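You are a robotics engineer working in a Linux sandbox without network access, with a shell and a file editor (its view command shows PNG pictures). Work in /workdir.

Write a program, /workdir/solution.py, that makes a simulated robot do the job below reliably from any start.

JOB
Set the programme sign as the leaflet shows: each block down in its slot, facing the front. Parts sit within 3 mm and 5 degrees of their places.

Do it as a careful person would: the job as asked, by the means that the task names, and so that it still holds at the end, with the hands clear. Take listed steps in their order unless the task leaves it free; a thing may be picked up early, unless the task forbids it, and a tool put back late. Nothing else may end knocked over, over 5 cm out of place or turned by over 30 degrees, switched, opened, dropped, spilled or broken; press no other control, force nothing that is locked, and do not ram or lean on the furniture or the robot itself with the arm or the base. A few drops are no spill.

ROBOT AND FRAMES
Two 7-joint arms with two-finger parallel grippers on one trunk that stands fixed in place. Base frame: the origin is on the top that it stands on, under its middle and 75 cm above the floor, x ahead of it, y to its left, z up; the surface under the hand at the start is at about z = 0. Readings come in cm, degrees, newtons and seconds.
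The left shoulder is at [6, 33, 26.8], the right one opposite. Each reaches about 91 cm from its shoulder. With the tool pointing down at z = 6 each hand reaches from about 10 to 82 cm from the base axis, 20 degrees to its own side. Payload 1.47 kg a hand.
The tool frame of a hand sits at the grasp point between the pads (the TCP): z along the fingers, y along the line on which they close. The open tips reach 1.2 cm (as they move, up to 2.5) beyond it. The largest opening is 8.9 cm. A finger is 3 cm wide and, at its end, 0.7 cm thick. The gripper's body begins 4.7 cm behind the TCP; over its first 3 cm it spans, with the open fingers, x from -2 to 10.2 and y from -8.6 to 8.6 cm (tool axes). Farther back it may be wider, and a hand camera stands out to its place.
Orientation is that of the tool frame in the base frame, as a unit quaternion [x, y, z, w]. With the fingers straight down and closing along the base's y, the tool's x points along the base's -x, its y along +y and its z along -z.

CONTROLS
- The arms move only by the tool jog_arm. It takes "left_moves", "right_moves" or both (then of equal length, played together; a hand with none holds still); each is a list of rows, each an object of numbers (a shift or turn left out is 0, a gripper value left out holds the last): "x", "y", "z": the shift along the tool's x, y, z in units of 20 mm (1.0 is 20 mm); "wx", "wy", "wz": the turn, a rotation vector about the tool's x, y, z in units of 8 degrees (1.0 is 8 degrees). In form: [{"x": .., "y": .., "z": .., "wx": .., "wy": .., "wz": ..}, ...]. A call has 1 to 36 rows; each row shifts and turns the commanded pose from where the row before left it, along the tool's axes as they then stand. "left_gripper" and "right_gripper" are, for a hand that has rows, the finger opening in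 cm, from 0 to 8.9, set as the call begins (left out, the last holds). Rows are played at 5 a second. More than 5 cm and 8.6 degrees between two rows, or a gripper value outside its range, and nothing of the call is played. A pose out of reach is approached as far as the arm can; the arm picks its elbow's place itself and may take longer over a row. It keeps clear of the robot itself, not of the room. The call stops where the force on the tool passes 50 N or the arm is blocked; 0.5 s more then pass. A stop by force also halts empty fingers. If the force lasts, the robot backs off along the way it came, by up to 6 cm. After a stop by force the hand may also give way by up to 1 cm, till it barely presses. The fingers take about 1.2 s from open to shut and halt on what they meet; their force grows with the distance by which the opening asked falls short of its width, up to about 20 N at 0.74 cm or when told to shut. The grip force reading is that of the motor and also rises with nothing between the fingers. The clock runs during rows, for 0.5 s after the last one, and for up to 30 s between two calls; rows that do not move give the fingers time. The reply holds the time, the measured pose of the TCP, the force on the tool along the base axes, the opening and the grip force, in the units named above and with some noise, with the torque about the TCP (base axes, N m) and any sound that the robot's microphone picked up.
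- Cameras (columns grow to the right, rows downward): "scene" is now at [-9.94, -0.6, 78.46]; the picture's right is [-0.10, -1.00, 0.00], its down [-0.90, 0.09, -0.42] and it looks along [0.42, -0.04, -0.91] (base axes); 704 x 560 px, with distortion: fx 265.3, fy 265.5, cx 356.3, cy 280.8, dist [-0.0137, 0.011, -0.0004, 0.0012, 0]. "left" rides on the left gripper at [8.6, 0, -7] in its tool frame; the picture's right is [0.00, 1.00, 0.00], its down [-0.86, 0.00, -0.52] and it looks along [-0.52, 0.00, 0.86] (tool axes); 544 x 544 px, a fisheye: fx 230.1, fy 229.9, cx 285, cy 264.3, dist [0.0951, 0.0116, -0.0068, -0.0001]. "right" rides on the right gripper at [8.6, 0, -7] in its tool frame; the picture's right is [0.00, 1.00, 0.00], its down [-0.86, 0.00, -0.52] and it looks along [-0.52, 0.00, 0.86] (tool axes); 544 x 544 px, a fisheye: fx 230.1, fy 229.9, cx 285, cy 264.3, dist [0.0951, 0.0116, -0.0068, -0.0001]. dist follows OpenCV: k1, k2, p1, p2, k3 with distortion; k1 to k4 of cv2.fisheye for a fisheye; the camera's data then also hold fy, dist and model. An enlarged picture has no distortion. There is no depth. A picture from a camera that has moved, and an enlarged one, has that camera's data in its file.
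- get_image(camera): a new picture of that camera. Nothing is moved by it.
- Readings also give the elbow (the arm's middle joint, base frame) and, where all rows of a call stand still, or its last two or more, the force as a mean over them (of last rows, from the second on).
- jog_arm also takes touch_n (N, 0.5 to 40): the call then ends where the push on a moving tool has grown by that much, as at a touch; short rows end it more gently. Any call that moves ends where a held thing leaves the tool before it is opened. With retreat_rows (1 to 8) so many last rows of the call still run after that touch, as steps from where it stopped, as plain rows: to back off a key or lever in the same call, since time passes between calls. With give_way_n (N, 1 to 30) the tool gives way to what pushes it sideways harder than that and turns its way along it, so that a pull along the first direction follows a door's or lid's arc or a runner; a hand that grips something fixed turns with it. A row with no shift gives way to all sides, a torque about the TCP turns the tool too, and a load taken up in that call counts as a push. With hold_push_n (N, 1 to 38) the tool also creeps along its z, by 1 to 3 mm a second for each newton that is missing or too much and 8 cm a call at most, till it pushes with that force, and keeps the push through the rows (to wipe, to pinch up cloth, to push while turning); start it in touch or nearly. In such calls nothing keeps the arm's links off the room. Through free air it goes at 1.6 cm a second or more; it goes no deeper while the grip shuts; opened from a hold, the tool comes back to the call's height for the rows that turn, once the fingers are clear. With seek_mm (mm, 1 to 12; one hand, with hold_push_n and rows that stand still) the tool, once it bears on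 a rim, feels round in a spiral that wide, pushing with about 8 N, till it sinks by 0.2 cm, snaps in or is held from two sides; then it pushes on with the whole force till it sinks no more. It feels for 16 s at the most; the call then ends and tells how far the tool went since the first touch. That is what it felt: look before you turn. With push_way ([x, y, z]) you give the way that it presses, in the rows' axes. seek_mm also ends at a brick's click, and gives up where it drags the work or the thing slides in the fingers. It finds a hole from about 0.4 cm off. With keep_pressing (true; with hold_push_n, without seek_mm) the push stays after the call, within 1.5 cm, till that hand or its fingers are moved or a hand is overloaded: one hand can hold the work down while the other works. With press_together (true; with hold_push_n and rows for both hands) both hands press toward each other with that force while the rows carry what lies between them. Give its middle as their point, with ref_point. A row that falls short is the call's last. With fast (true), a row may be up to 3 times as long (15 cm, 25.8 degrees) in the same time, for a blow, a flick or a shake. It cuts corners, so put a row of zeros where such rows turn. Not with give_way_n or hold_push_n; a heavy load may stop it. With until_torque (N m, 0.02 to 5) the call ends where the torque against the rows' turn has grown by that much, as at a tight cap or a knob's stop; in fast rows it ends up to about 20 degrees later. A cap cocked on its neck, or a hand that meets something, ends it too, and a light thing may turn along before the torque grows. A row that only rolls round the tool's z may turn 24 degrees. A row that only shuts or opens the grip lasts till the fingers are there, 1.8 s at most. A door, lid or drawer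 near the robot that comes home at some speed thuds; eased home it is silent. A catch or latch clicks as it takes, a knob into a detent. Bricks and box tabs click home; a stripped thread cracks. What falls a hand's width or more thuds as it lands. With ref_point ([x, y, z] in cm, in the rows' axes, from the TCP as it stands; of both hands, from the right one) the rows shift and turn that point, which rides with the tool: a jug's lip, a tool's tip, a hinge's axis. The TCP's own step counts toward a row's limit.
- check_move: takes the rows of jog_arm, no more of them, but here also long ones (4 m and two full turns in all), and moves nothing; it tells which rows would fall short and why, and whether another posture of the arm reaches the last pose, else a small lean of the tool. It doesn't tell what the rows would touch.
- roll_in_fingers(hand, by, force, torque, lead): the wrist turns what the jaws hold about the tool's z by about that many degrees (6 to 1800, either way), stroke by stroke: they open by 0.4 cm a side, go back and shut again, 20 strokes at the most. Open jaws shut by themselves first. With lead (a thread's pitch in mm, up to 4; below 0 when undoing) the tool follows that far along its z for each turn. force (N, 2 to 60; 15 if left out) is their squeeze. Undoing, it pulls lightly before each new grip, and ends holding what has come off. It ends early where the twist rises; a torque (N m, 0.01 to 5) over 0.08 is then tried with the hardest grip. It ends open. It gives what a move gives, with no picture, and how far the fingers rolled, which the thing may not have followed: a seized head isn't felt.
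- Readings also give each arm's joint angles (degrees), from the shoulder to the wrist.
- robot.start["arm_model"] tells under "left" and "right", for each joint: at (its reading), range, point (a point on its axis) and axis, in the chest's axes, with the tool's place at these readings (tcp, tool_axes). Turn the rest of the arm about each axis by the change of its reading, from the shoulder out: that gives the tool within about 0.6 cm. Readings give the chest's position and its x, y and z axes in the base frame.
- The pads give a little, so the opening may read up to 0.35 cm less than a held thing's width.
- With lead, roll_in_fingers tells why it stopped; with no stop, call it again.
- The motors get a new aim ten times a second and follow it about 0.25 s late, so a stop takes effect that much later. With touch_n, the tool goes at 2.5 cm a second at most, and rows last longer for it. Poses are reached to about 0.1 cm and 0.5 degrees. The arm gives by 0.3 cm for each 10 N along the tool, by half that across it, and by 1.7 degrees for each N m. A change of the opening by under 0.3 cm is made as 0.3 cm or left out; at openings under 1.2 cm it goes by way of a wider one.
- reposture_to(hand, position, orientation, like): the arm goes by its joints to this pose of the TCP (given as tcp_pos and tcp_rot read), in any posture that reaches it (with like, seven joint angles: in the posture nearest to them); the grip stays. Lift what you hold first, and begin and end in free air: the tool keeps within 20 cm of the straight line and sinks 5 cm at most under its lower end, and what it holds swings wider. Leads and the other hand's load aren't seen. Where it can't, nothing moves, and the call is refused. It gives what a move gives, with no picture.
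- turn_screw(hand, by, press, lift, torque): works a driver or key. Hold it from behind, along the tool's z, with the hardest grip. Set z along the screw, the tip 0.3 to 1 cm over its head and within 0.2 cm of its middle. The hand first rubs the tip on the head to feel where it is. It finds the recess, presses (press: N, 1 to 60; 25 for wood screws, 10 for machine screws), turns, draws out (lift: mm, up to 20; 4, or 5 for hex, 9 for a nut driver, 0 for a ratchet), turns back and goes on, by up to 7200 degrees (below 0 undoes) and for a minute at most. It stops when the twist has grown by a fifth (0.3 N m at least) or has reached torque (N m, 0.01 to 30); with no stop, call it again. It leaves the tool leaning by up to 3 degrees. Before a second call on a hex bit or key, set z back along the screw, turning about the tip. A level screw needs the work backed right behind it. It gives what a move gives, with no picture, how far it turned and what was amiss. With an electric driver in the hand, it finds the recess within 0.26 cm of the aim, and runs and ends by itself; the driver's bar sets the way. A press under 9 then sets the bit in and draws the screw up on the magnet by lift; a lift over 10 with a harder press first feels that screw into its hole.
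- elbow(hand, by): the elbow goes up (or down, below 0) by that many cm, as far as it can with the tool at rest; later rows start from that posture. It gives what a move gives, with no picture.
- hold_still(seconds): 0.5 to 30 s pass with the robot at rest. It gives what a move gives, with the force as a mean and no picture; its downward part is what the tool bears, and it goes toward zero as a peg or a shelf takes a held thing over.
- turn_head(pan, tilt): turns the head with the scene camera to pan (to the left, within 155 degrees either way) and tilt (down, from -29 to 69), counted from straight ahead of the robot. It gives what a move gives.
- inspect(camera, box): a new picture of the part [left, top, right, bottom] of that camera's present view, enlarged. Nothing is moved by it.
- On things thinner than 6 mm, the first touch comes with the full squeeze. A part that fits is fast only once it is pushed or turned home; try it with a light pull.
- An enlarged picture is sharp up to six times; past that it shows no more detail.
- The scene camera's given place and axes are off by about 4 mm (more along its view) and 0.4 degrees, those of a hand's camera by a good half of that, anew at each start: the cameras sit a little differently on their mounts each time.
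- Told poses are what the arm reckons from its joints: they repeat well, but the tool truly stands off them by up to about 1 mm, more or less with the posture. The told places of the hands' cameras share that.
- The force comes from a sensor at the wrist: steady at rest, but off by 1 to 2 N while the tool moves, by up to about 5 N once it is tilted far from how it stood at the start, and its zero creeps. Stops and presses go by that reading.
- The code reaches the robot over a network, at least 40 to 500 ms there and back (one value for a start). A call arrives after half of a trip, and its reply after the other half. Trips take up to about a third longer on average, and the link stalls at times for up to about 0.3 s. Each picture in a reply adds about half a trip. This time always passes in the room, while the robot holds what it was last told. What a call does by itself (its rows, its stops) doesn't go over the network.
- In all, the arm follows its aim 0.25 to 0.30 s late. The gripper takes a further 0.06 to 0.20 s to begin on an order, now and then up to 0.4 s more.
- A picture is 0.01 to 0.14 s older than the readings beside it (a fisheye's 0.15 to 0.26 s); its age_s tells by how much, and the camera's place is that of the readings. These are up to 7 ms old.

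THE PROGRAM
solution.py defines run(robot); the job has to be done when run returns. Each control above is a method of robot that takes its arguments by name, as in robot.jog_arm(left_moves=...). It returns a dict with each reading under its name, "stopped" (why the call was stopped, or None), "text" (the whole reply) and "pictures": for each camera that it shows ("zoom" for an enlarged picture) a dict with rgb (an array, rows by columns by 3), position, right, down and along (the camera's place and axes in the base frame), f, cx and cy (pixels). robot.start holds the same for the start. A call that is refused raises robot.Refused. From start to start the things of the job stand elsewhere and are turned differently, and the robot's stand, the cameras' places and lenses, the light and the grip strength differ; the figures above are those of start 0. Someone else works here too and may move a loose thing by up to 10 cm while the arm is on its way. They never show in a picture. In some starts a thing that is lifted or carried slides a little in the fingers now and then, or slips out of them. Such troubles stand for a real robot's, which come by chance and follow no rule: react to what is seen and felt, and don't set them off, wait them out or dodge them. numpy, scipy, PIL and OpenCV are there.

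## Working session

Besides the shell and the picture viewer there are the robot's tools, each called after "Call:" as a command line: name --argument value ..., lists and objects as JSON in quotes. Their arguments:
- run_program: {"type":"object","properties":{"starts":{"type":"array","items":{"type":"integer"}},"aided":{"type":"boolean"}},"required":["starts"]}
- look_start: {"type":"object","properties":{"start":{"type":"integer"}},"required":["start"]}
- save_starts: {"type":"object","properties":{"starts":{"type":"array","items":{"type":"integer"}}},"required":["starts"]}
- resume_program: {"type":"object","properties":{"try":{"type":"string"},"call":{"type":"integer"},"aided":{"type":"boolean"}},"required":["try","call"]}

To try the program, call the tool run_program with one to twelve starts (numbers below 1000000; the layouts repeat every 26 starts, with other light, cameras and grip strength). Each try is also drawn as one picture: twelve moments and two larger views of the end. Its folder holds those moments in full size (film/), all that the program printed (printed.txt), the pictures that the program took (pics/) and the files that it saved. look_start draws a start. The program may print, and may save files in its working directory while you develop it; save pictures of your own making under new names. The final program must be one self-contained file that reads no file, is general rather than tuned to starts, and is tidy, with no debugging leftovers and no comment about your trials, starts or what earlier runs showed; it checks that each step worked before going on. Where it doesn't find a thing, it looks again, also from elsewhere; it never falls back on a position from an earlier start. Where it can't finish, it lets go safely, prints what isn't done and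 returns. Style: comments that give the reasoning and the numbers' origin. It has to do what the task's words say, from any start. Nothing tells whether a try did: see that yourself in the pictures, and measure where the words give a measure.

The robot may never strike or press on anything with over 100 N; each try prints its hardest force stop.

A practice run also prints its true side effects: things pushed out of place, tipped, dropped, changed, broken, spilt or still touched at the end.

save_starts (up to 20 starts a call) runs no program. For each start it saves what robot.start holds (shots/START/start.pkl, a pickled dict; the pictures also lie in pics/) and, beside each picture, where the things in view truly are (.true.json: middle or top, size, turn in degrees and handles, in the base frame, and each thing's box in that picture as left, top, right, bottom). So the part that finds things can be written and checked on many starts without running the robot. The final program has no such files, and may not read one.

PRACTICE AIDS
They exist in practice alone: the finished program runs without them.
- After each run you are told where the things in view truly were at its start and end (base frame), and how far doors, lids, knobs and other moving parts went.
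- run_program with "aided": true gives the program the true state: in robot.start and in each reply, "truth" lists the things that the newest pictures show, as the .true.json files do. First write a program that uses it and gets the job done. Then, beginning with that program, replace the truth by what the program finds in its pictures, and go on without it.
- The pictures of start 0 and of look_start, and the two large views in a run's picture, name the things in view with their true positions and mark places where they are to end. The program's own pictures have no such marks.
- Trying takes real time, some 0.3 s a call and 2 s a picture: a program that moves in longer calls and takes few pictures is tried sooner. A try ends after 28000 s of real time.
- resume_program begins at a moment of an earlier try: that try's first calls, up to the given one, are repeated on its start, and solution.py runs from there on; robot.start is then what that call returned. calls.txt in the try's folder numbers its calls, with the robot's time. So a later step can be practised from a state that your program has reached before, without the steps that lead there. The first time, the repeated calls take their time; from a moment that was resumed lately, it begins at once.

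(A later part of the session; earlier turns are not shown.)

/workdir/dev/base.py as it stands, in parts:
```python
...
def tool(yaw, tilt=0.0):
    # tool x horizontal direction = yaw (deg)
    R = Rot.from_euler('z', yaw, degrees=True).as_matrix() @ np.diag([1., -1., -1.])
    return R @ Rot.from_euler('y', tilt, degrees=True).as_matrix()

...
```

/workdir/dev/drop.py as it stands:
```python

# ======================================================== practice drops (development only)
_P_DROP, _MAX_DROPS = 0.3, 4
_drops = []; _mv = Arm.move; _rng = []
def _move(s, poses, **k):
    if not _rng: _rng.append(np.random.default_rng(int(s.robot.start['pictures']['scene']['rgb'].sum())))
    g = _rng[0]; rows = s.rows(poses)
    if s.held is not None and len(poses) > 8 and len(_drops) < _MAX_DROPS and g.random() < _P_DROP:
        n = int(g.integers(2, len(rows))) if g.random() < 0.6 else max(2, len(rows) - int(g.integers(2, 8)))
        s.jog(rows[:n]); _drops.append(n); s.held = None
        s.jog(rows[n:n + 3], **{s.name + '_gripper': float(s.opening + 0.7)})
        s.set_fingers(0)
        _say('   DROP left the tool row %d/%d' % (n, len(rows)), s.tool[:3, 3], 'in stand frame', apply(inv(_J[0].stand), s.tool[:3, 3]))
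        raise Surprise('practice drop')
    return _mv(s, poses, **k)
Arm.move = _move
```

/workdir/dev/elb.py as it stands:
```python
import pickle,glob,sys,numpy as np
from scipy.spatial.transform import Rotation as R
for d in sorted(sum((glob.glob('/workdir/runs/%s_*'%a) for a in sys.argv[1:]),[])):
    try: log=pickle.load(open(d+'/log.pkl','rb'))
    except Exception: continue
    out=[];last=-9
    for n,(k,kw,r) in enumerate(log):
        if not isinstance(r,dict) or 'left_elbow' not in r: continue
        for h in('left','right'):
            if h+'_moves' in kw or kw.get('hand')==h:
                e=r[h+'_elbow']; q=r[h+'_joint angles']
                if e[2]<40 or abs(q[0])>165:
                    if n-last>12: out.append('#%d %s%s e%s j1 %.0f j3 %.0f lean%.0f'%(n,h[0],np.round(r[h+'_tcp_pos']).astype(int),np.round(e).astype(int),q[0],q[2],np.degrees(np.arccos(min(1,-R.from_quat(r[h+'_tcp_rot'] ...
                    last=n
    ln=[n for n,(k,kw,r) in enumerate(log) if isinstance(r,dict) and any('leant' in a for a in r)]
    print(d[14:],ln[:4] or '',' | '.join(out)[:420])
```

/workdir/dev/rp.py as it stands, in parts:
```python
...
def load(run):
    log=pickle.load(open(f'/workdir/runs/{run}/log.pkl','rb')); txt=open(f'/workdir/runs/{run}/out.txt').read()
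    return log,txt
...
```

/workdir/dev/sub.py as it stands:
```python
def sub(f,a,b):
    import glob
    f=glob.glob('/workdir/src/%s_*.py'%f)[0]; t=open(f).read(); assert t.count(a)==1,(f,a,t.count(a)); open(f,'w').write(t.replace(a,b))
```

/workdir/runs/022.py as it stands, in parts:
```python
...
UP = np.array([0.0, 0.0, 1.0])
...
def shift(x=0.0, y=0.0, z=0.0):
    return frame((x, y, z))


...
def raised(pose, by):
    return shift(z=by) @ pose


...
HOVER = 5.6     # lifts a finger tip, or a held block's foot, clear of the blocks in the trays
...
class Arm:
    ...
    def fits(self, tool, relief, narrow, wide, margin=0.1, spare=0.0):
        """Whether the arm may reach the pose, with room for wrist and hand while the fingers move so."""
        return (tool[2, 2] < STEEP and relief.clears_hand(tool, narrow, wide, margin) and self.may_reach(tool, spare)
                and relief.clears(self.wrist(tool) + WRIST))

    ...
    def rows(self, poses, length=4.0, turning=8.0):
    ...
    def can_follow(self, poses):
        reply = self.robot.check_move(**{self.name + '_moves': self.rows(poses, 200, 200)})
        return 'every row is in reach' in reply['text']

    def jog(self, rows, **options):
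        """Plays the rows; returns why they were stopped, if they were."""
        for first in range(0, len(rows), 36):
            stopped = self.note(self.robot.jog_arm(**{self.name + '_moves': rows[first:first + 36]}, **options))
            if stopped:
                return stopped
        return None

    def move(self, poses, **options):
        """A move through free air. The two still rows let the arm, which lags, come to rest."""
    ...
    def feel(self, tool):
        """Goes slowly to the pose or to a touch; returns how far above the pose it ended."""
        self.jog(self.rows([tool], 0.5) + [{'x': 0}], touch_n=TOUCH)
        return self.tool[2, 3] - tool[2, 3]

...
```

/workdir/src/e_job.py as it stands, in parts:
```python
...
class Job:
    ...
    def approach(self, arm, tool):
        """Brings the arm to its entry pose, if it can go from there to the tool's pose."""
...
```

```bash
cd /workdir; sed -n 282,350p src/e_job.py
```

```text
    def carrying(self, arm, start, end, held, relief):
        """The way from one pose of the tool to the other, as low as is safe; None if there is none."""
        hanging = max(tool[2, 3] - Box(tool @ held, BLOCK).corners()[:, 2].min() for tool in (start, end))
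        tallest = max(box.corners()[:, 2].max() for box in self.others() + stand_boxes(self.stand, self.filled))
        for extra in (1.2, 5, 9):
            height = tallest + hanging + extra
            poses = arm.route(start, end, height)
            if all(relief.clears_hand(tool, 0, width_in(inv(held)), 0.5) and relief.clears(arm.wrist(tool) + WRIST)
                   and relief.clears(Box(tool @ held, BLOCK + 0.3).corners())
                   for tool in poses if distance(tool, poses[0]) > 0.1):    # straight up it is free
                lifts = [raised(start, by) for by in (0.4, 0.9, 1.6, HOVER) if start[2, 3] + by < height]
                return [*lifts, *poses, end]    # short rows draw it gently out of its pocket
        return None

    def rests(self, slot, block=None):
        """Poses on the bare table for a block on its way to the slot: three ranks of lists of one kind each.

        First upright, so that a plumb hand can take it on; then lying, so that it can be stood up
        from there; last lying anyhow. They are drawn by lot, the roomy ones first, so that a place
        that proves awkward is not chosen again and again.
        """
        relief, seat = self.relief(block), self.stand @ slot_pose(slot)
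        lots = self.random.integers(len(self.spots), size=3000) if self.spots else []
        spots = sorted((self.spots[lot] for lot in lots), key=lambda spot: self.random.uniform(0, 2) - spot[1])
        places = [shift(*spot) @ turn(z=self.random.uniform(0, 360)) for spot, _ in spots
                  if relief.clears(level_grid(spot + 0.1 * UP, 2.5, 0.6).reshape(-1, 3))]

        def suited(kind, holds):
            return [place @ kind for place in places
                    if any(arm.fits(place @ kind @ grip, relief, width_in(grip), width_in(grip) + SPARE, spare=3)
                           for arm, grip in holds)]

        standing = suited(STANDING, [(arm, grip) for arm in self.arms for grip in PLUMB if arm.may_reach(seat @ grip, 1)])
        yield [standing]
        yield [suited(kind, [(arm, grip) for grip in righting_grips(kind) for arm in self.arms
                             if any(self.ways(arm, None, grip, [standing], relief))]) for kind in LYING]
        yield [[place @ kind for place in places] for kind in LYING]

    def ways(self, arm, start, grip, kinds, relief):
        """A few goals of each kind at which the hand, holding the block so, has room; each with the way there."""
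        width = width_in(grip)
        for goals in kinds:
            if goals and above_table(goals[0], grip):
                for goal in itertools.islice((goal for goal in goals if arm.fits(goal @ grip, relief, width, width + 1)), 4):
                    way = self.carrying(arm, goal @ grip if start is None else start, goal @ grip, inv(grip), relief)
                    if way:
                        yield goal, way

    def failures(self, arm, tool):
        return sum(who is arm and distance(pose, tool) < 1 and angle(pose, tool) < 10 for who, pose in self.failed)

    def holds(self, block, relief, seat):
        """The ways to take the block for which there is room and that have not failed before, best first."""
        ways = [(cost + farther + 2 * tight + 3 * self.failures(arm, seat @ grip),
                 Hold(arm, grip, width_in(grip) + spare))
                for cost, grip in grips(block.pose) for tight, spare in enumerate((SPARE, SPARE / 2))
                for farther, arm in enumerate(self.nearest_arms(block.pose[:3, 3]))
                if not self.failures(arm, block.pose @ grip)]
        return (hold for _, hold in sorted(ways, key=lambda way: way[0])
                if hold.arm.fits(block.pose @ hold.grip, relief, width_in(hold.grip), hold.opening))

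    def plan(self, block, slot):
        """Chooses hold and goal, and brings the arm to its entry pose. The goal None is the slot."""
        relief, seat = self.relief(block), self.stand @ slot_pose(slot)
        unreached = []
        for rank, kinds in enumerate(itertools.chain([[[seat] * (slot in block.slots)]], self.rests(slot, block))):
            if not block.slots:     # either end may be its top
                kinds = kinds + [[goal @ turn(y=180) for goal in goals] for goals in kinds]
            for arm, grip, opening in self.holds(block, relief, seat) if any(kinds) else ():
```

```bash
cd /workdir; cat src/d_arm.py
```

```text
# ---------------------------------------------------------------- the arms

HOVER = 5.6     # lifts a finger tip, or a held block's foot, clear of the blocks in the trays
SPARE = 1.6     # how much wider than a block the fingers open
STEEP = -0.45   # the tool's z is to point down by this much: it leans by little over 60 degrees at most
WRIST = Box(np.eye(4), np.full(3, 5.5)).skin(1.1)   # round the wrist's bend
TOUCH = 4.0     # a touch; the force reading is off by up to 2 N while the tool moves


def enlarge(robot, camera, view, points):
    """An enlarged picture of the part of that camera's view that holds the points."""
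    pixels = np.column_stack(view.pixels(points)[:2])
    size = np.array(view.rgb.shape[1::-1])
    half = size / 2 * np.clip(max(np.ptp(pixels, axis=0) / size), 1 / 6, 1)     # sharp up to six times
    middle = np.clip((pixels.min(0) + pixels.max(0)) / 2, half, size - half)
    box = [int(value) for value in (*(middle - half), *(middle + half))]
    return robot.inspect(camera=camera, box=box)['pictures']['zoom']


class Arm:
    """One arm and its camera. Its moves are laid out round its own shoulder."""

    def __init__(self, robot, name):
        self.robot, self.name = robot, name
        self.side = 1 if name == 'left' else -1
        self.shoulder = np.array([6.0, 33.0 * self.side, 26.8])
        self.held = None        # the pose of the block that it holds, in the tool's frame
        self.note(robot.start)
        picture = robot.start['pictures'][name]
        self.cast = colour_cast(picture['rgb'])
        self.camera = View(picture, self.cast)
        self.mount = inv(self.tool) @ self.camera.pose
        self.correction = np.eye(4)

    def note(self, reply):
        axes = Rotation.from_quat(reply[self.name + '_tcp_rot']).as_matrix()
        self.tool = frame(reply[self.name + '_tcp_pos'], axes)
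        self.opening = reply[self.name + '_grip_width']
        self.elbow = reply[self.name + '_elbow'][2]
        self.parked = False
        if self.held is not None and self.opening < BLOCK[1]:
            self.held = None
            raise Surprise('the block slipped out of the fingers')
        return reply['stopped']

    def foresee(self, tool):
        """The camera's view from that pose of the tool, without its picture."""
        view = copy.copy(self.camera)
        view.pose = tool @ self.mount @ self.correction
        view.eye, view.screens = view.pose[:3, 3], hand_screens(tool, self.opening)
        return view

    def look(self, points=None):
        """A new picture, enlarged to the points if there are any."""
        if points is None:
            picture = self.robot.get_image(camera=self.name)['pictures'][self.name]
        else:
            picture = enlarge(self.robot, self.name, self.foresee(self.tool), points)
        return View(picture, self.cast, self.correction, hand_screens(self.tool, self.opening))

    def polar(self, tool):
        """Radius and azimuth about the shoulder, and the twist of the last joint."""
        way = (tool[:3, 3] - self.shoulder)[:2]
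        return np.array([norm(way), heading(way), (heading(tool[:3, 1]) - heading(way) + 270) % 360 - 180])

    def from_polar(self, radius, azimuth, twist, height):
        return shift(*self.shoulder[:2]) @ turn(z=azimuth) @ shift(radius, 0, height) @ turn(z=twist) @ DOWN

    def wrist(self, tool):
        """The wrist's bend: by the arm model 24.7 behind the TCP and 7.6 off the tool's axis, towards the shoulder."""
        return apply(tool, 7.6 * unit(apply(inv(tool), self.shoulder) * (1, 1, 0)) - 24.7 * UP)

    def may_reach(self, tool, spare=0.0):
        """A quick guess, with so many cm to spare, that saves calls of check_move.

        The elbow's range lets the wrist be 13.4 to 64.9 from the shoulder; near the lower end the
        arm swings its elbow about and falls short. The last joint ends at 175 degrees. The back of
        the hand and the other arm's shoulder are each about 13 thick.
        """
        back = tool @ shift(z=-20)
        return (14.2 + spare < norm(self.wrist(tool) - self.shoulder) < 63.8 - spare
                and max(abs(self.polar(tool)[2]), abs(self.polar(back)[2])) < 171 - 3 * spare
                and norm((back[:3, 3] - self.shoulder * (1, -1, 1))[:2]) > 13.5 + spare)

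    def fits(self, tool, relief, narrow, wide, margin=0.1, spare=0.0):
        """Whether the arm may reach the pose, with room for wrist and hand while the fingers move so."""
        return (tool[2, 2] < STEEP and relief.clears_hand(tool, narrow, wide, margin) and self.may_reach(tool, spare)
                and relief.clears(self.wrist(tool) + WRIST))

    def entry(self, tool):
        """The pose, high up and well short of the leaflet, from which the hand goes to that one."""
        radius, azimuth, twist = self.polar(tool)
        return self.from_polar(np.clip(radius, 24, 32), azimuth, twist, max(24, tool[2, 3]))

    def route(self, start, end, height):
        """Poses from above one pose to above the other, round the shoulder and within the twist's range."""
        ends = np.array([self.polar(start), self.polar(end)])
        leans = [inv(self.from_polar(*polar, pose[2, 3])) @ pose for polar, pose in zip(ends, (start, end))]
        ends[:, 0] = np.maximum(ends[:, 0], 23)
        poses = [self.from_polar(*(ends[0] + part * (ends[1] - ends[0])), height) @ leans[0]
                 @ turn(*part * turn_of(inv(leans[0]) @ leans[1])) for part in np.linspace(0, 1, 9)]
        return [at_height(start, height), *poses, at_height(end, height)]

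    def rows(self, poses, length=4.0, turning=8.0):
        rows = []
        for start, end in zip([self.tool, *poses], poses):
            way, about = (inv(start) @ end)[:3, 3], turn_of(inv(start) @ end)
            count = int(max(norm(way) / length, norm(about) / turning)) + 1
            for i in range(count):
                step = np.r_[apply(turn(*-about * i / count), way) / 2, about / 8] / count    # 2 cm, 8 degrees
                rows.append(dict(zip(('x', 'y', 'z', 'wx', 'wy', 'wz'), step.tolist())))
        return rows

    def can_follow(self, poses):
        reply = self.robot.check_move(**{self.name + '_moves': self.rows(poses, 200, 200)})
        return 'every row is in reach' in reply['text']

    def jog(self, rows, **options):
        """Plays the rows; returns why they were stopped, if they were."""
        for first in range(0, len(rows), 36):
            stopped = self.note(self.robot.jog_arm(**{self.name + '_moves': rows[first:first + 36]}, **options))
            if stopped:
                return stopped
        return None

    def move(self, poses, **options):
        """A move through free air. The two still rows let the arm, which lags, come to rest."""
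        stopped = self.jog(self.rows(poses) + [{'x': 0}] * 2, **options)
        if not stopped and self.tool[2, 2] > -0.9 and self.elbow < 40:
            # With a leaning hand the elbow tends to sink, and the forearm would then reach down to the stand.
            self.note(self.robot.elbow(hand=self.name, by=20))
        if stopped or distance(self.tool, poses[-1]) > 1.0:
            raise Surprise('the %s hand did not get through (%s)' % (self.name, stopped))

    def settle(self, tool):
        """A long move lands up to 1 mm off; a short one after it within 0.2 mm."""
        if distance(self.tool, tool) > 0.03 or angle(self.tool, tool) > 0.25:
            self.move([tool])

    def feel(self, tool):
        """Goes slowly to the pose or to a touch; returns how far above the pose it ended."""
        self.jog(self.rows([tool], 0.5) + [{'x': 0}], touch_n=TOUCH)
        return self.tool[2, 3] - tool[2, 3]

    def set_fingers(self, opening):
        self.held = None
        self.jog([{'x': 0}] * 4, **{self.name + '_gripper': float(opening)})

    def withdraw(self):
        """Straight up, and then in to the entry pose."""
        if self.tool[2, 3] < 22 or self.polar(self.tool)[0] > 44:
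            lift = np.clip(20 - self.tool[2, 3], 0, HOVER + 1)
            self.jog(self.rows([raised(self.tool, lift), self.entry(self.tool)]))

    def reposture(self, tool, like):
        self.withdraw()
        orientation = Rotation.from_matrix(tool[:3, :3]).as_quat().tolist()
        self.note(self.robot.reposture_to(hand=self.name, position=tool[:3, 3].tolist(), orientation=orientation,
                                          like=[float(joint) for joint in like]))

    def enter(self, tool):
        """Goes to the entry pose with the elbow up, whatever it drifted to in earlier moves."""
        entry = self.entry(tool)
        if distance(self.tool, entry) > 2 or angle(self.tool, entry) > 10:
            radius, azimuth, twist = self.polar(entry)
            self.reposture(entry, (-self.side * azimuth, 2.2 * (radius - 46), 0, 195 - 1.7 * radius, 0, 72,
                                   self.side * twist))

    def park(self):
        """Out to the side with the elbow outwards, where it hides least from the head camera."""
        if not self.parked:
            self.reposture(self.from_polar(42.5, 19 * self.side, -35 * self.side, 29), (75, -45, -68, 112, -41, 92, 0))
            self.parked = True


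def width_in(grip):
    """The block's size between the pads. A grip is the tool's pose in the block's frame."""
    return 2 * BLOCK[abs(grip[:3, 1]).argmax()]


def can_insert(grip):
    """A block goes into its slot only when held by its faces, the hand no more than 45 degrees from plumb."""
    return abs(grip[1, 1]) > 0.9 and grip[2, 2] < -0.69


def grips(pose):
    """Ways to hold a block that lies so, the least awkward first, each with its cost."""
    found = []
    for axis, sign in itertools.product(range(3), (1, -1)):
        closing = sign * pose[:3, axis]
        if abs(closing[2]) > 0.72:
            continue
        down = unit(closing * closing[2] - UP)
        plumb = frame(pose[:3, 3], np.column_stack([np.cross(closing, down), closing, down]))
        below = abs(down @ pose[:3, :3]) @ BLOCK
        deepest = min(below - 0.2, 2.6 - below)     # clear of the ground, and of a pocket's or slot's rim
        face = apply(pose, lattice(*[0 if i == axis else np.arange(0.1 - h, h, 0.2) for i, h in enumerate(BLOCK)]))
        for tilt, aside, shallow in itertools.product(range(-60, 61, 15), (0, -0.45, 0.45, -0.9, 0.9, -1.5, 1.5, -2.2, 2.2),
                                                      (0, 0.3, 0.6, 1.0, 1.6)):
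            tip = deepest - shallow - 1.5 * abs(np.sin(np.radians(tilt)))   # a finger's corner goes deepest
            tool = plumb @ shift(aside, 0, tip) @ turn(y=tilt) @ shift(z=-2.5)
            local = apply(inv(tool), face)
            touched = face[(abs(local[..., 0]) < 1.5) & (abs(local[..., 2] - 0.5) < 2)]
            if len(touched) * 0.2 ** 2 > 0.55:      # cm2 under a pad
                cost = (abs(tilt) / 15 + 2 * (axis != 1) + abs(aside) + 25 / len(touched)
                        + abs((touched.mean(0) - pose[:3, 3]) @ plumb[:3, 0]))
                found.append((cost, inv(pose) @ tool))
    return sorted(found, key=lambda way: way[0])


TABLE = Relief()
STANDING = shift(z=BLOCK[2])
LYING = [shift(z=BLOCK[0]) @ turn(y=by) for by in (90, -90)] + [shift(z=BLOCK[1]) @ turn(x=by) for by in (-90, 90)]
PLUMB = [shift(z=BLOCK[2]) @ turn(z=yaw) @ DOWN for yaw in (0, 180)]    # the usual grips


def above_table(pose, grip):
    tool = pose @ grip
    return tool[2, 2] < STEEP and TABLE.clears_hand(tool, width_in(grip), width_in(grip) + 1)


def righting_grips(lying):
    """For each lean of the hand, the best grip by which a block that lies so can be stood up."""
    found = {}
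    for _, grip in grips(lying):
        if above_table(lying, grip) and above_table(STANDING, grip):
            found.setdefault(tuple(grip[:3, :3].round(1).flat), grip)
    return list(found.values())
```

```bash
cd /workdir; cat dev/show.py dev/brief.py dev/mk.sh dev/far.py; ls runs/022_start3 | head
```

```text
import sys,re
run,a,b=sys.argv[1],int(sys.argv[2]),int(sys.argv[3]); skip=sys.argv[4] if len(sys.argv)>4 else r'stand \[|feel|view_from|TOUCH| chk |SEEK|find_held|check_seated|examine [^-]'
n=0
for l in open(f'/workdir/runs/{run}/out.txt'):
    m=re.search(r'#(\d+)',l)
    if m and not l.startswith('!!!'): n=int(m[1])
    if a<=n<=b and not re.search(skip,l): print(re.sub(r' t\d+ ',' ',re.sub(r' +',' ',l.rstrip())).replace('[ ','[').replace(' ]',']').replace(' block','')[:230])
import sys,re,numpy as np
from scipy.spatial.transform import Rotation as R
run=sys.argv[1]; a,b=(int(x) for x in sys.argv[2:4]) if len(sys.argv)>2 else (0,9999)
def P(p,e):
    p=np.array(p.split(),float); M=R.from_euler('ZYX',np.array(e.split(),float),degrees=True).as_matrix(); i=abs(M[2]).argmax()
    k=[['side','side'],['FU','FD'],['DOWN','up']][i][int(M[2,i]>0)]; lean=np.degrees(np.arccos(min(1,abs(M[2,i]))))
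    ax=M[:,0] if i==2 else M[:,2]
    return '%s(%.1f,%.1f,%.1f)%.0f%s'%(k,*p,np.degrees(np.arctan2(ax[1],ax[0])),'~%.0f'%lean if lean>5 else '')
V=r'\[([^\]]*)\] \[([^\]]*)\]'; n=0; out=[]
for l in open(f'/workdir/runs/{run}/out.txt'):
    m=re.search(r'#(\d+)',l)
    if m and not l.startswith('!!!'): n=int(m[1])
    if not a<=n<=b: continue
    m=re.search(r'(\S+)@'+V+r'([PF]) q([\d.]+)',l)
    if 'DROP' in l or 'left the tool' in l: out.append('\n%d %s'%(n,'DROP' if 'DROP' in l else 'SLIP'))
    elif 'SURPRISE' in l and 'practice' not in l and 'slipped' not in l: out.append('%d !%s'%(n,l[13:50].strip()))
    elif 'examine ->' in l:
        t=re.search(r'true (.*?) \[(.*?)\]',l); err=np.linalg.norm(np.array(t[2].split(','),float)-np.array(m[2].split(),float)) if t else 0
        out.append('%d ex %s %s q%s%s%s'%(n,m[1],P(m[2],m[3]),m[5][1:] if m[5][0]=='0' else 1,' ERR%.1f'%err if err>.3 else '',' REMOVED' if 'REMOVED' in l else ''))
    elif 'plan ->' in l and not (m[4]=='P' and 'SLOT' in l):
        g=re.search(r"\('(\w)\w+', '(w[\d.]+)', '"+V+"', '(.*)'",l)
        if not g: s='%d NOPLAN %s'%(n,m[1])
        else:
            t=re.search(V,g[5]); s='%d %s %s%s>%s'%(n,m[1],g[1],g[2],P(t[1],t[2]) if t else 'SLOT')
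        if s.split()[1:]!=(out[-1].split()[1:] if out else 0): out.append(s)
print(' | '.join(out))
cd /workdir
case "$1" in
 final) cat src/[a-y]_*.py > solution.py;;
 drop) cat src/[a-y]_*.py dev/shim.py dev/drop.py > solution.py;;
 *) cat src/[a-y]_*.py dev/shim.py > solution.py;;
esac
python3 -m py_compile solution.py && wc -l solution.py
_mv2 = Arm.move
def _move2(s, poses, **k):
    if s.held is not None and len(poses) > 8 and not _drops:
        g = np.random.default_rng(int(s.robot.start['pictures']['scene']['rgb'].sum()) + 1)
        s.jog(s.rows(poses[:5])); p = (g.uniform(47, 54), s.side * g.uniform(30, 36), 9) if g.random() < .6 else (g.uniform(13, 15), s.side * g.uniform(15, 30), 10)
        t = shift(*(np.array(p) - s.tool[:3, 3])) @ s.tool
        s.jog(s.rows([at_height(t, s.tool[2, 3]), t])); _drops.append(0); s.held = None
        s.jog([{'x': .6}] * 3, **{s.name + '_gripper': float(s.opening + 0.7)}); s.set_fingers(0)
        _say('   DROP left the tool FAR', s.tool[:3, 3]); raise Surprise('practice drop')
    return _mv2(s, poses, **k)
Arm.move = _move2
calls.txt
film
film.png
log.pkl
out.txt
pics
printed.txt
solution.py
```

```bash
cd /workdir; python3 dev/brief.py 022_start3 0 1100 | cut -c1-2500; echo; awk '{print $3}' runs/022_start3/calls.txt | sed 's/(.*//' | sort | uniq -c | sort -rn | head; sed -n 200,215p runs/022_start3/calls.txt | cut -c1-200; python3 dev/show.py 022_start3 150 400 | head -50
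```

```text
67 DROP | 85 ex T up(15.2,19.1,2.3)-90 q1 | 90 T rw1.2>SLOT | 
149 DROP | 169 ex _ FD(14.1,-34.5,0.6)59 q.72 | 189 NOPLAN _ | 
951 DROP | 976 ex A up(33.7,-24.6,9.1)-83 q1 | 998 ex _ FU(14.1,-34.5,0.6)59 q.69 | 1002 A rw1.2>SLOT | 1039 NOPLAN _

   5776 s
200 353.6 s reposture_to
201 353.9 s check_move
202 357.6 s reposture_to
203 361.1 s reposture_to
204 361.4 s check_move
205 362.6 s reposture_to
206 362.9 s check_move
207 364.2 s reposture_to
208 364.4 s check_move
209 365.7 s reposture_to
210 366.0 s check_move
211 368.7 s reposture_to
212 371.1 s reposture_to
213 371.4 s check_move
214 372.7 s reposture_to
215 372.9 s check_move
#159 survey -> [29.39 -9.79 0.] [-83.5 0. 0.] filled 2 spots 1471: L : K 0 T S ? ? 1 1 3 A 0 9 0 ? _@[13.66 -33.21 2.3] [58.8 -0.1 -0.]F q0.31
#169 examine -> _@[14.07 -34.46 0.56] [149.4 -0.2 88.4]F q0.72 | true letter a [14.0, -34.5, 0.6] yaw -30.0 tilt 90
#189 plan -> (0, 2) _@[14.07 -34.46 0.56] [149.4 -0.2 88.4]F q0.72 None
```

```bash
cd /workdir; cat dev/rp.py | head -40; python3 - <<'E'
import pickle,collections,re
L=pickle.load(open('runs/022_start3/log.pkl','rb'))
print(type(L),len(L))
c=collections.Counter()
for e in L[170:900]:
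    if e[0]=='check_move':
        t=e[2]['text'] if isinstance(e[2],dict) else str(e[2])
        c[(list(e[1])[0],re.sub(r'[-\d.]+','#',t)[:260])]+=1
for k,v in c.most_common(8): print(v,k)
E
```

```text
from lib import *
import re
def load(run):
    log=pickle.load(open(f'/workdir/runs/{run}/log.pkl','rb')); txt=open(f'/workdir/runs/{run}/out.txt').read()
    return log,txt
class Fake:
    def __init__(s,log): s.start=log[0][2]
def view_at(log,n,corr={}):
    k,kw,r=log[n]; cam=kw['camera']; st=log[0][2]
    pic=r['pictures']['zoom' if k=='inspect' else cam]
    r0=next(x[2] for x in log[n::-1] if isinstance(x[2],dict) and 'left_tcp_pos' in x[2])
    v=View(pic,colour_cast(st['pictures'][cam]['rgb']),corr.get(cam,np.eye(4)),hand_screens(rpose(r0,cam),r0[cam+'_grip_width']) if cam!='scene' else ())
    v.tool=rpose(r0,cam) if cam!='scene' else None; v.cam=cam
    return v
def corrs(txt):
    c={}
    for h,a,b in re.findall(r'calibrate -> (\w+) \[(.*?)\] \[(.*?)\]',txt):
        c[h]=frame(np.array(a.split(),float),Rotation.from_euler('ZYX',np.array(b.split(),float),degrees=True).as_matrix())
    return c
def pics(log,a=0,b=None): return [n for n in range(a,b or len(log)) if log[n][0] in('get_image','inspect')]
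def job_at(run,n):
    log,txt=load(run); r=Fake(log); r.Refused=KeyError; j=Job(r); d=pickle.load(open(f'/workdir/runs/{run}/state{n}.pkl','rb'))
    for a,x in zip(j.arms,d.pop('arms')): vars(a).update(x)
    B=d.pop('blocks'); vars(j).update(d); j.blocks=[]
    for x in B: b=Block(np.eye(4),0,0); vars(b).update(x); j.blocks.append(b)
    return j,log
<class 'list'> 5777
231 ('left_moves', 'left hand would fall short: row #, # (row #: the arm would meet the other arm; short by # cm and # degrees; no clear posture reaches the last pose from here)')
92 ('right_moves', "right hand would fall short: row #, # (row #: the arm would meet the robot's body; short by # cm and # degrees; no clear posture reaches the last pose from here)")
15 ('left_moves', "left hand would fall short: row #, # (row #: the arm would meet the robot's body; short by # cm and # degrees; no clear posture reaches the last pose from here)")
```

```bash
cd /workdir; export OMP_NUM_THREADS=1; cd dev; python3 - <<'E'
from sub import sub
sub('e','''            for arm, tool in tips:
                end = shift(*step) @ tool
                if (all(arm.fits(shift(*part * step + 0.2 * UP) @ tool, relief, 0, 0) for part in (0.33, 0.67, 1))
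                        and self.approach(arm, tool) and arm.can_follow([raised(tool, HOVER), tool, end])):
                    arm.move([raised(tool, HOVER), raised(tool, 2.5)], **{arm.name + '_gripper': 0.0})
                    if abs(arm.feel(raised(tool, -1.0)) - 1.0) < 0.7:
                        arm.jog(arm.rows([shift(*step) @ arm.tool], 0.4) + [{'x': 0}] * 2, hold_push_n=3,
                                push_way=(-arm.tool[2, :3]).tolist())
                        block.pose = shift(*step) @ block.pose
                    arm.move([raised(arm.tool, HOVER)])
                    block.examined = False
                    return True
        return False
''','''            for number, (arm, tool) in list(tips.items()):
                if not all(arm.fits(shift(*part * step + 0.2 * UP) @ tool, relief, 0, 0) for part in (0.33, 0.67, 1)):
                    continue
                if not (self.approach(arm, tool) and arm.can_follow([raised(tool, HOVER), tool, shift(*step) @ tool])):
                    del tips[number]    # it won't be in reach for another step either
                    continue
                arm.move([raised(tool, HOVER), raised(tool, 2.5)], opening=0)
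                if abs(arm.feel(raised(tool, -1.0)) - 1.0) < 0.7:
                    arm.press(arm.rows([shift(*step) @ arm.tool], 0.4) + [STILL] * 2, 3)
                    block.pose = shift(*step) @ block.pose
                arm.move([raised(arm.tool, HOVER)])
                block.examined = False
                return True
        return False
''')
sub('e','''        tips = [(arm, tool) for arm, tool in tips if arm.fits(raised(tool, 0.2), relief, 0, 0)]
''','''        tips = dict(enumerate((arm, tool) for arm, tool in tips if arm.fits(raised(tool, 0.2), relief, 0, 0)))
''')
E
cd ..; cat dev/shim.py dev/drop.py; python3 dev/brief.py 022_start20 0 500 | cut -c1-1500; python3 dev/elb.py 022 | tail -12
```

```text
# ======================================================== development shim
import warnings; warnings.simplefilter('ignore')
import pickle as _pk, time as _tm, traceback as _tb
np.set_printoptions(precision=2, suppress=True, linewidth=200)
_NAMES = {(0, c): ch for c, ch in enumerate('TEA  11:00') if ch != ' '}
_NAMES.update({(1, c): ch for c, ch in enumerate('TALKS 9:30') if ch != ' '})
_out = open('out.txt', 'w', buffering=1)
def _say(*a): print(*a, file=_out)
def _nm(b): return ''.join(sorted({_NAMES.get(s, '#') for s in b.slots})) or ('?' if b.marked else '_')
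def _ps(T): return '%s %s' % (T[:3, 3], Rotation.from_matrix(T[:3, :3]).as_euler('ZYX', degrees=True).round(1))
def _bs(b): return '%s@%s%s q%.2f' % (_nm(b), _ps(b.pose), 'P' if b.pocketed else 'F', b.quality)
class _Robot:
    def __init__(s, r): s.r = r; s.start = r.start; s.Refused = r.Refused; s.n = 0; s.log = [('start', {}, r.start)]; s.truth = r.start.get('truth'); s.t = 0
    def __getattr__(s, k):
        def f(**kw):
            s.n += 1
            try: r = getattr(s.r, k)(**kw)
            except s.r.Refused as e:
                _say('   #%d REFUSED' % s.n, k, e); s.log.append((k, kw, str(e))); raise
            s.log.append((k, kw, r)); s.t = r.get('t', s.t)
            if r.get('truth'): s.truth = r['truth']
            opts = {a: b for a, b in kw.items() if 'moves' not in a}
            if k == 'elbow': _say('   #%d ELBOW' % s.n, r[kw['hand'] + '_elbow'], r[kw['hand'] + '_tcp_pos'])
            if k == 'check_move' and 'every row' not in r['text']: _say('   #%d chk' % s.n, r['text'].replace(' (1 is at the shoulder)', '').replace('another posture of the arm reaches the last pose', 'AP').replace(' hand would fall short', '')[:160])
            if k == 'jog_arm' and (r['stopped'] or 'seek_mm' in kw):
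                h = 'left' if 'left_moves' in kw else 'right'
                _say('   #%d jog' % s.n, 'SEEK' if 'seek_mm' in kw else '', 'TOUCH' if 'as was asked' in str(r['stopped']) else 'SANK' if 'it sank' in str(r['stopped']) else str(r['stopped'])[:150], r[h + '_tcp_pos'], r[h + '_wrist_force'], r[h + '_grip_width'], {a[:30]: b for a, b in r.items() if a not in s.start and 'allow' not in a and 'mean' not in a and 'stopped' not in a})
            elif k == 'jog_arm':
                ex = {a: b for a, b in r.items() if a not in s.start and 'allow' not in a and 'mean' not in a and 'so far' not in a}
                if ex: _say('   #%d extra' % s.n, ex)
            return r
        return f
def _wrap(cls, name, before=None, after=None):
    f = getattr(cls, name)
    def g(s, *a, **k):
        if before: _say('#%d t%.0f' % (s.robot.n, s.robot.t), name, before(s, *a, **k))
        r = f(s, *a, **k)
        if after: _say('#%d t%.0f' % (s.robot.n, s.robot.t), name, '->', after(s, r, *a, **k))
        return r
    setattr(cls, name, g)
def _truth(s, p):
    T = [t for t in (s.robot.truth or []) if 'block' in t['name']]
    if not T: return ''
    t = min(T, key=lambda t: norm(np.array(t['centre']) - p))
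    return '| true %s %s yaw %s tilt %s' % (t['name'], t['centre'], t['yaw'], t['tilt']) if norm(np.array(t['centre']) - p) < 3 else ''
_wrap(Job, 'survey', after=lambda s, r: '%s filled %d spots %d: ' % (_ps(s.stand), len(s.filled), len(s.spots)) + ' '.join(_nm(b) if b.pocketed and b.quality > .7 else _bs(b) for b in s.blocks))
_wrap(Job, 'calibrate', after=lambda s, r, arm: '%s %s stand %s' % (arm.name, _ps(arm.correction), _ps(s.stand)))
_wrap(Job, 'examine', before=lambda s, b: _bs(b), after=lambda s, r, b: _bs(b) + (' ' if b in s.blocks else ' REMOVED ') + _truth(s, b.pose[:3, 3]))
_wrap(Job, 'view_from', after=lambda s, r, p, az, b=None: '%s az %.0f %s' % (p, az, r and (r.name, _ps(r.tool))))
_wrap(Job, 'plan', after=lambda s, r, b, sl: '%s %s %s' % (sl, _bs(b), r and (r[0].arm.name, 'w%.1f' % width_in(r[0].grip), _ps(r[0].grip @ DOWN), 'SLOT' if r[1] is None else _ps(r[1]), 'tilt %.0f' % np.degrees(np.arccos(min(1, -(b.pose @ r[0].grip)[2, 2]))))))
_wrap(Job, 'pick', after=lambda s, r, b, arm, g, w: '%s w%.2f %s' % (_bs(b), arm.opening, _truth(s, b.pose[:3, 3])))
_bih = block_in_hand; _J = []
def block_in_hand(view, tool, h):
    r = _bih(view, tool, h); s = _J[0]
    _say('#%d t%.0f find_held d %s %s' % (s.robot.n, s.robot.t, r[:3, 3] - h[:3, 3], turn_of(r @ inv(h))), _truth(s, (tool @ h)[:3, 3]), 'est', (tool @ r)[:3, 3])
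    return r
_ji = Job.__init__
def _init(s, r): _ji(s, r); _J.append(s)
Job.__init__ = _init
_fits = []; _fe = fit_edges
def fit_edges(*a, **k):
    r = _fe(*a, **k); _fits.append(r); return r
_wrap(Job, 'check_seated', after=lambda s, r, arm, sl: '%s q%.2f' % (_ps(inv(s.stand @ slot_pose(sl)) @ _fits[-1][0]), _fits[-1][1]))
_wrap(Job, 'set_down', after=lambda s, r, *a: _ps(r))
_wrap(Job, 'drag', after=lambda s, r, b: '%s %s' % (r, _bs(b)))
_wrap(Arm, 'feel', after=lambda s, r, t: 'err %s' % (inv(t) @ s.tool)[:3, 3])
_fs = fit_stand
def fit_stand(*a, **k):
    r = _fs(*a, **k); _say('   stand', _ps(r[0]), 'q%.2f' % r[1]); return r
_S = Surprise.__init__
def _si(s, *a): _say('!!! SURPRISE', *a); _S(s, *a)
Surprise.__init__ = _si
_run = run
def run(robot):
    r = _Robot(robot); t0 = _tm.time()
    try: _run(r)
    except Exception: _say(_tb.format_exc()); print(_tb.format_exc()[-600:])
    finally:
        _say('calls', r.n, 'real %.0f' % (_tm.time() - t0), 'truth', [(t['name'], t['centre'], t['yaw'], t['tilt']) for t in r.truth or []][:1])
        _pk.dump(r.log, open('log.pkl', 'wb'))

# ======================================================== practice drops (development only)
_P_DROP, _MAX_DROPS = 0.3, 4
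_drops = []; _mv = Arm.move; _rng = []
def _move(s, poses, **k):
    if not _rng: _rng.append(np.random.default_rng(int(s.robot.start['pictures']['scene']['rgb'].sum())))
    g = _rng[0]; rows = s.rows(poses)
    if s.held is not None and len(poses) > 8 and len(_drops) < _MAX_DROPS and g.random() < _P_DROP:
        n = int(g.integers(2, len(rows))) if g.random() < 0.6 else max(2, len(rows) - int(g.integers(2, 8)))
        s.jog(rows[:n]); _drops.append(n); s.held = None
        s.jog(rows[n:n + 3], **{s.name + '_gripper': float(s.opening + 0.7)})
        s.set_fingers(0)
        _say('   DROP left the tool row %d/%d' % (n, len(rows)), s.tool[:3, 3], 'in stand frame', apply(inv(_J[0].stand), s.tool[:3, 3]))
        raise Surprise('practice drop')
    return _mv(s, poses, **k)
Arm.move = _move

63 DROP | 95 ex _ side(51.8,-25.5,1.5)90 q.81 | 95 NOPLAN _ | 344 ex 0 up(29.7,-37.8,3.2)-86 q1 | 355 ex ? up(29.5,23.3,3.2)90 q1 | 375 ex ? up(22.0,26.2,3.2)90 q1 | 386 ex ? up(29.1,-32.0,3.2)96 q1 | 
424 DROP | 452 ex _ FD(36.4,22.9,2.2)180~40 q.97 | 473 ex _ side(51.8,-25.5,1.5)90 q.88 | 478 _ lw4.6>side(10.0,-14.5,1.3)51 | 490 NOPLAN _ | 495 _ rw1.2>up(12.0,-16.0,2.3)178
022_start0  #242 l[ 15 -15  15] e[20 10 40] j1 56 j3 14 lean60 | #297 l[ 12 -15   3] e[15  7 39] j1 72 j3 -8 lean60 | #523 l[ 23 -36  11] e[13  6 37] j1 74 j3 4 lean0 | #651 r[15 -5 16] e[-23 -27  33] j1 -2 j3 67 lean15
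022_start12  #452 l[19 24 14] e[ 1 62 32] j1 74 j3 -39 lean0
022_start19  #494 l[16  1  4] e[12 28 56] j1 173 j3 -99 lean61
022_start2  #66 r[ 13 -23  13] e[ 10 -62  23] j1 91 j3 -39 lean0 | #261 r[ 13 -13   6] e[ 30 -45  40] j1 142 j3 -98 lean45 | #435 l[ 22 -36  11] e[13  6 37] j1 76 j3 3 lean0
022_start20  #392 l[ 22 -36  11] e[13  6 37] j1 76 j3 3 lean0 | #488 l[ 11 -15   3] e[17  9 40] j1 62 j3 15 lean50
022_start21  #151 l[ 22 -35  11] e[13  6 38] j1 75 j3 3 lean0 | #384 l[11 22 17] e[-6 59 32] j1 65 j3 0 lean0 | #761 r[ 22 -22  16] e[-21 -26  38] j1 -8 j3 39 lean0 | #778 l[ 30 -32  11] e[16  8 39] j1 68 j3 3 lean0
022_start25  #66 l[15 23 12] e[ 8 62 23] j1 86 j3 -43 lean0 | #241 l[ 21 -34   5] e[12  7 39] j1 76 j3 3 lean0 | #399 r[17 -3 13] e[-21 -29  39] j1 2 j3 74 lean15 | #595 r[ 19 -13  16] e[-22 -26  36] j1 -5 j3 52 lean0 | #715 r[ 13 -12  16] e[-20 -39  39] j1 20 j3 47 lean0 | #738 r[ 10 -11  16] e[-21 -40  36] j1 23 j3 50 lean0
022_start3  #67 l[15 19 10] e[ 7 61 38] j1 85 j3 -40 lean0 | #3266 r[ 22 -34  14] e[-21 -31  39] j1 -4 j3 2 lean0 | #5769 r[ 22 -34  14] e[-21 -31  39] j1 -4 j3 2 lean0
```

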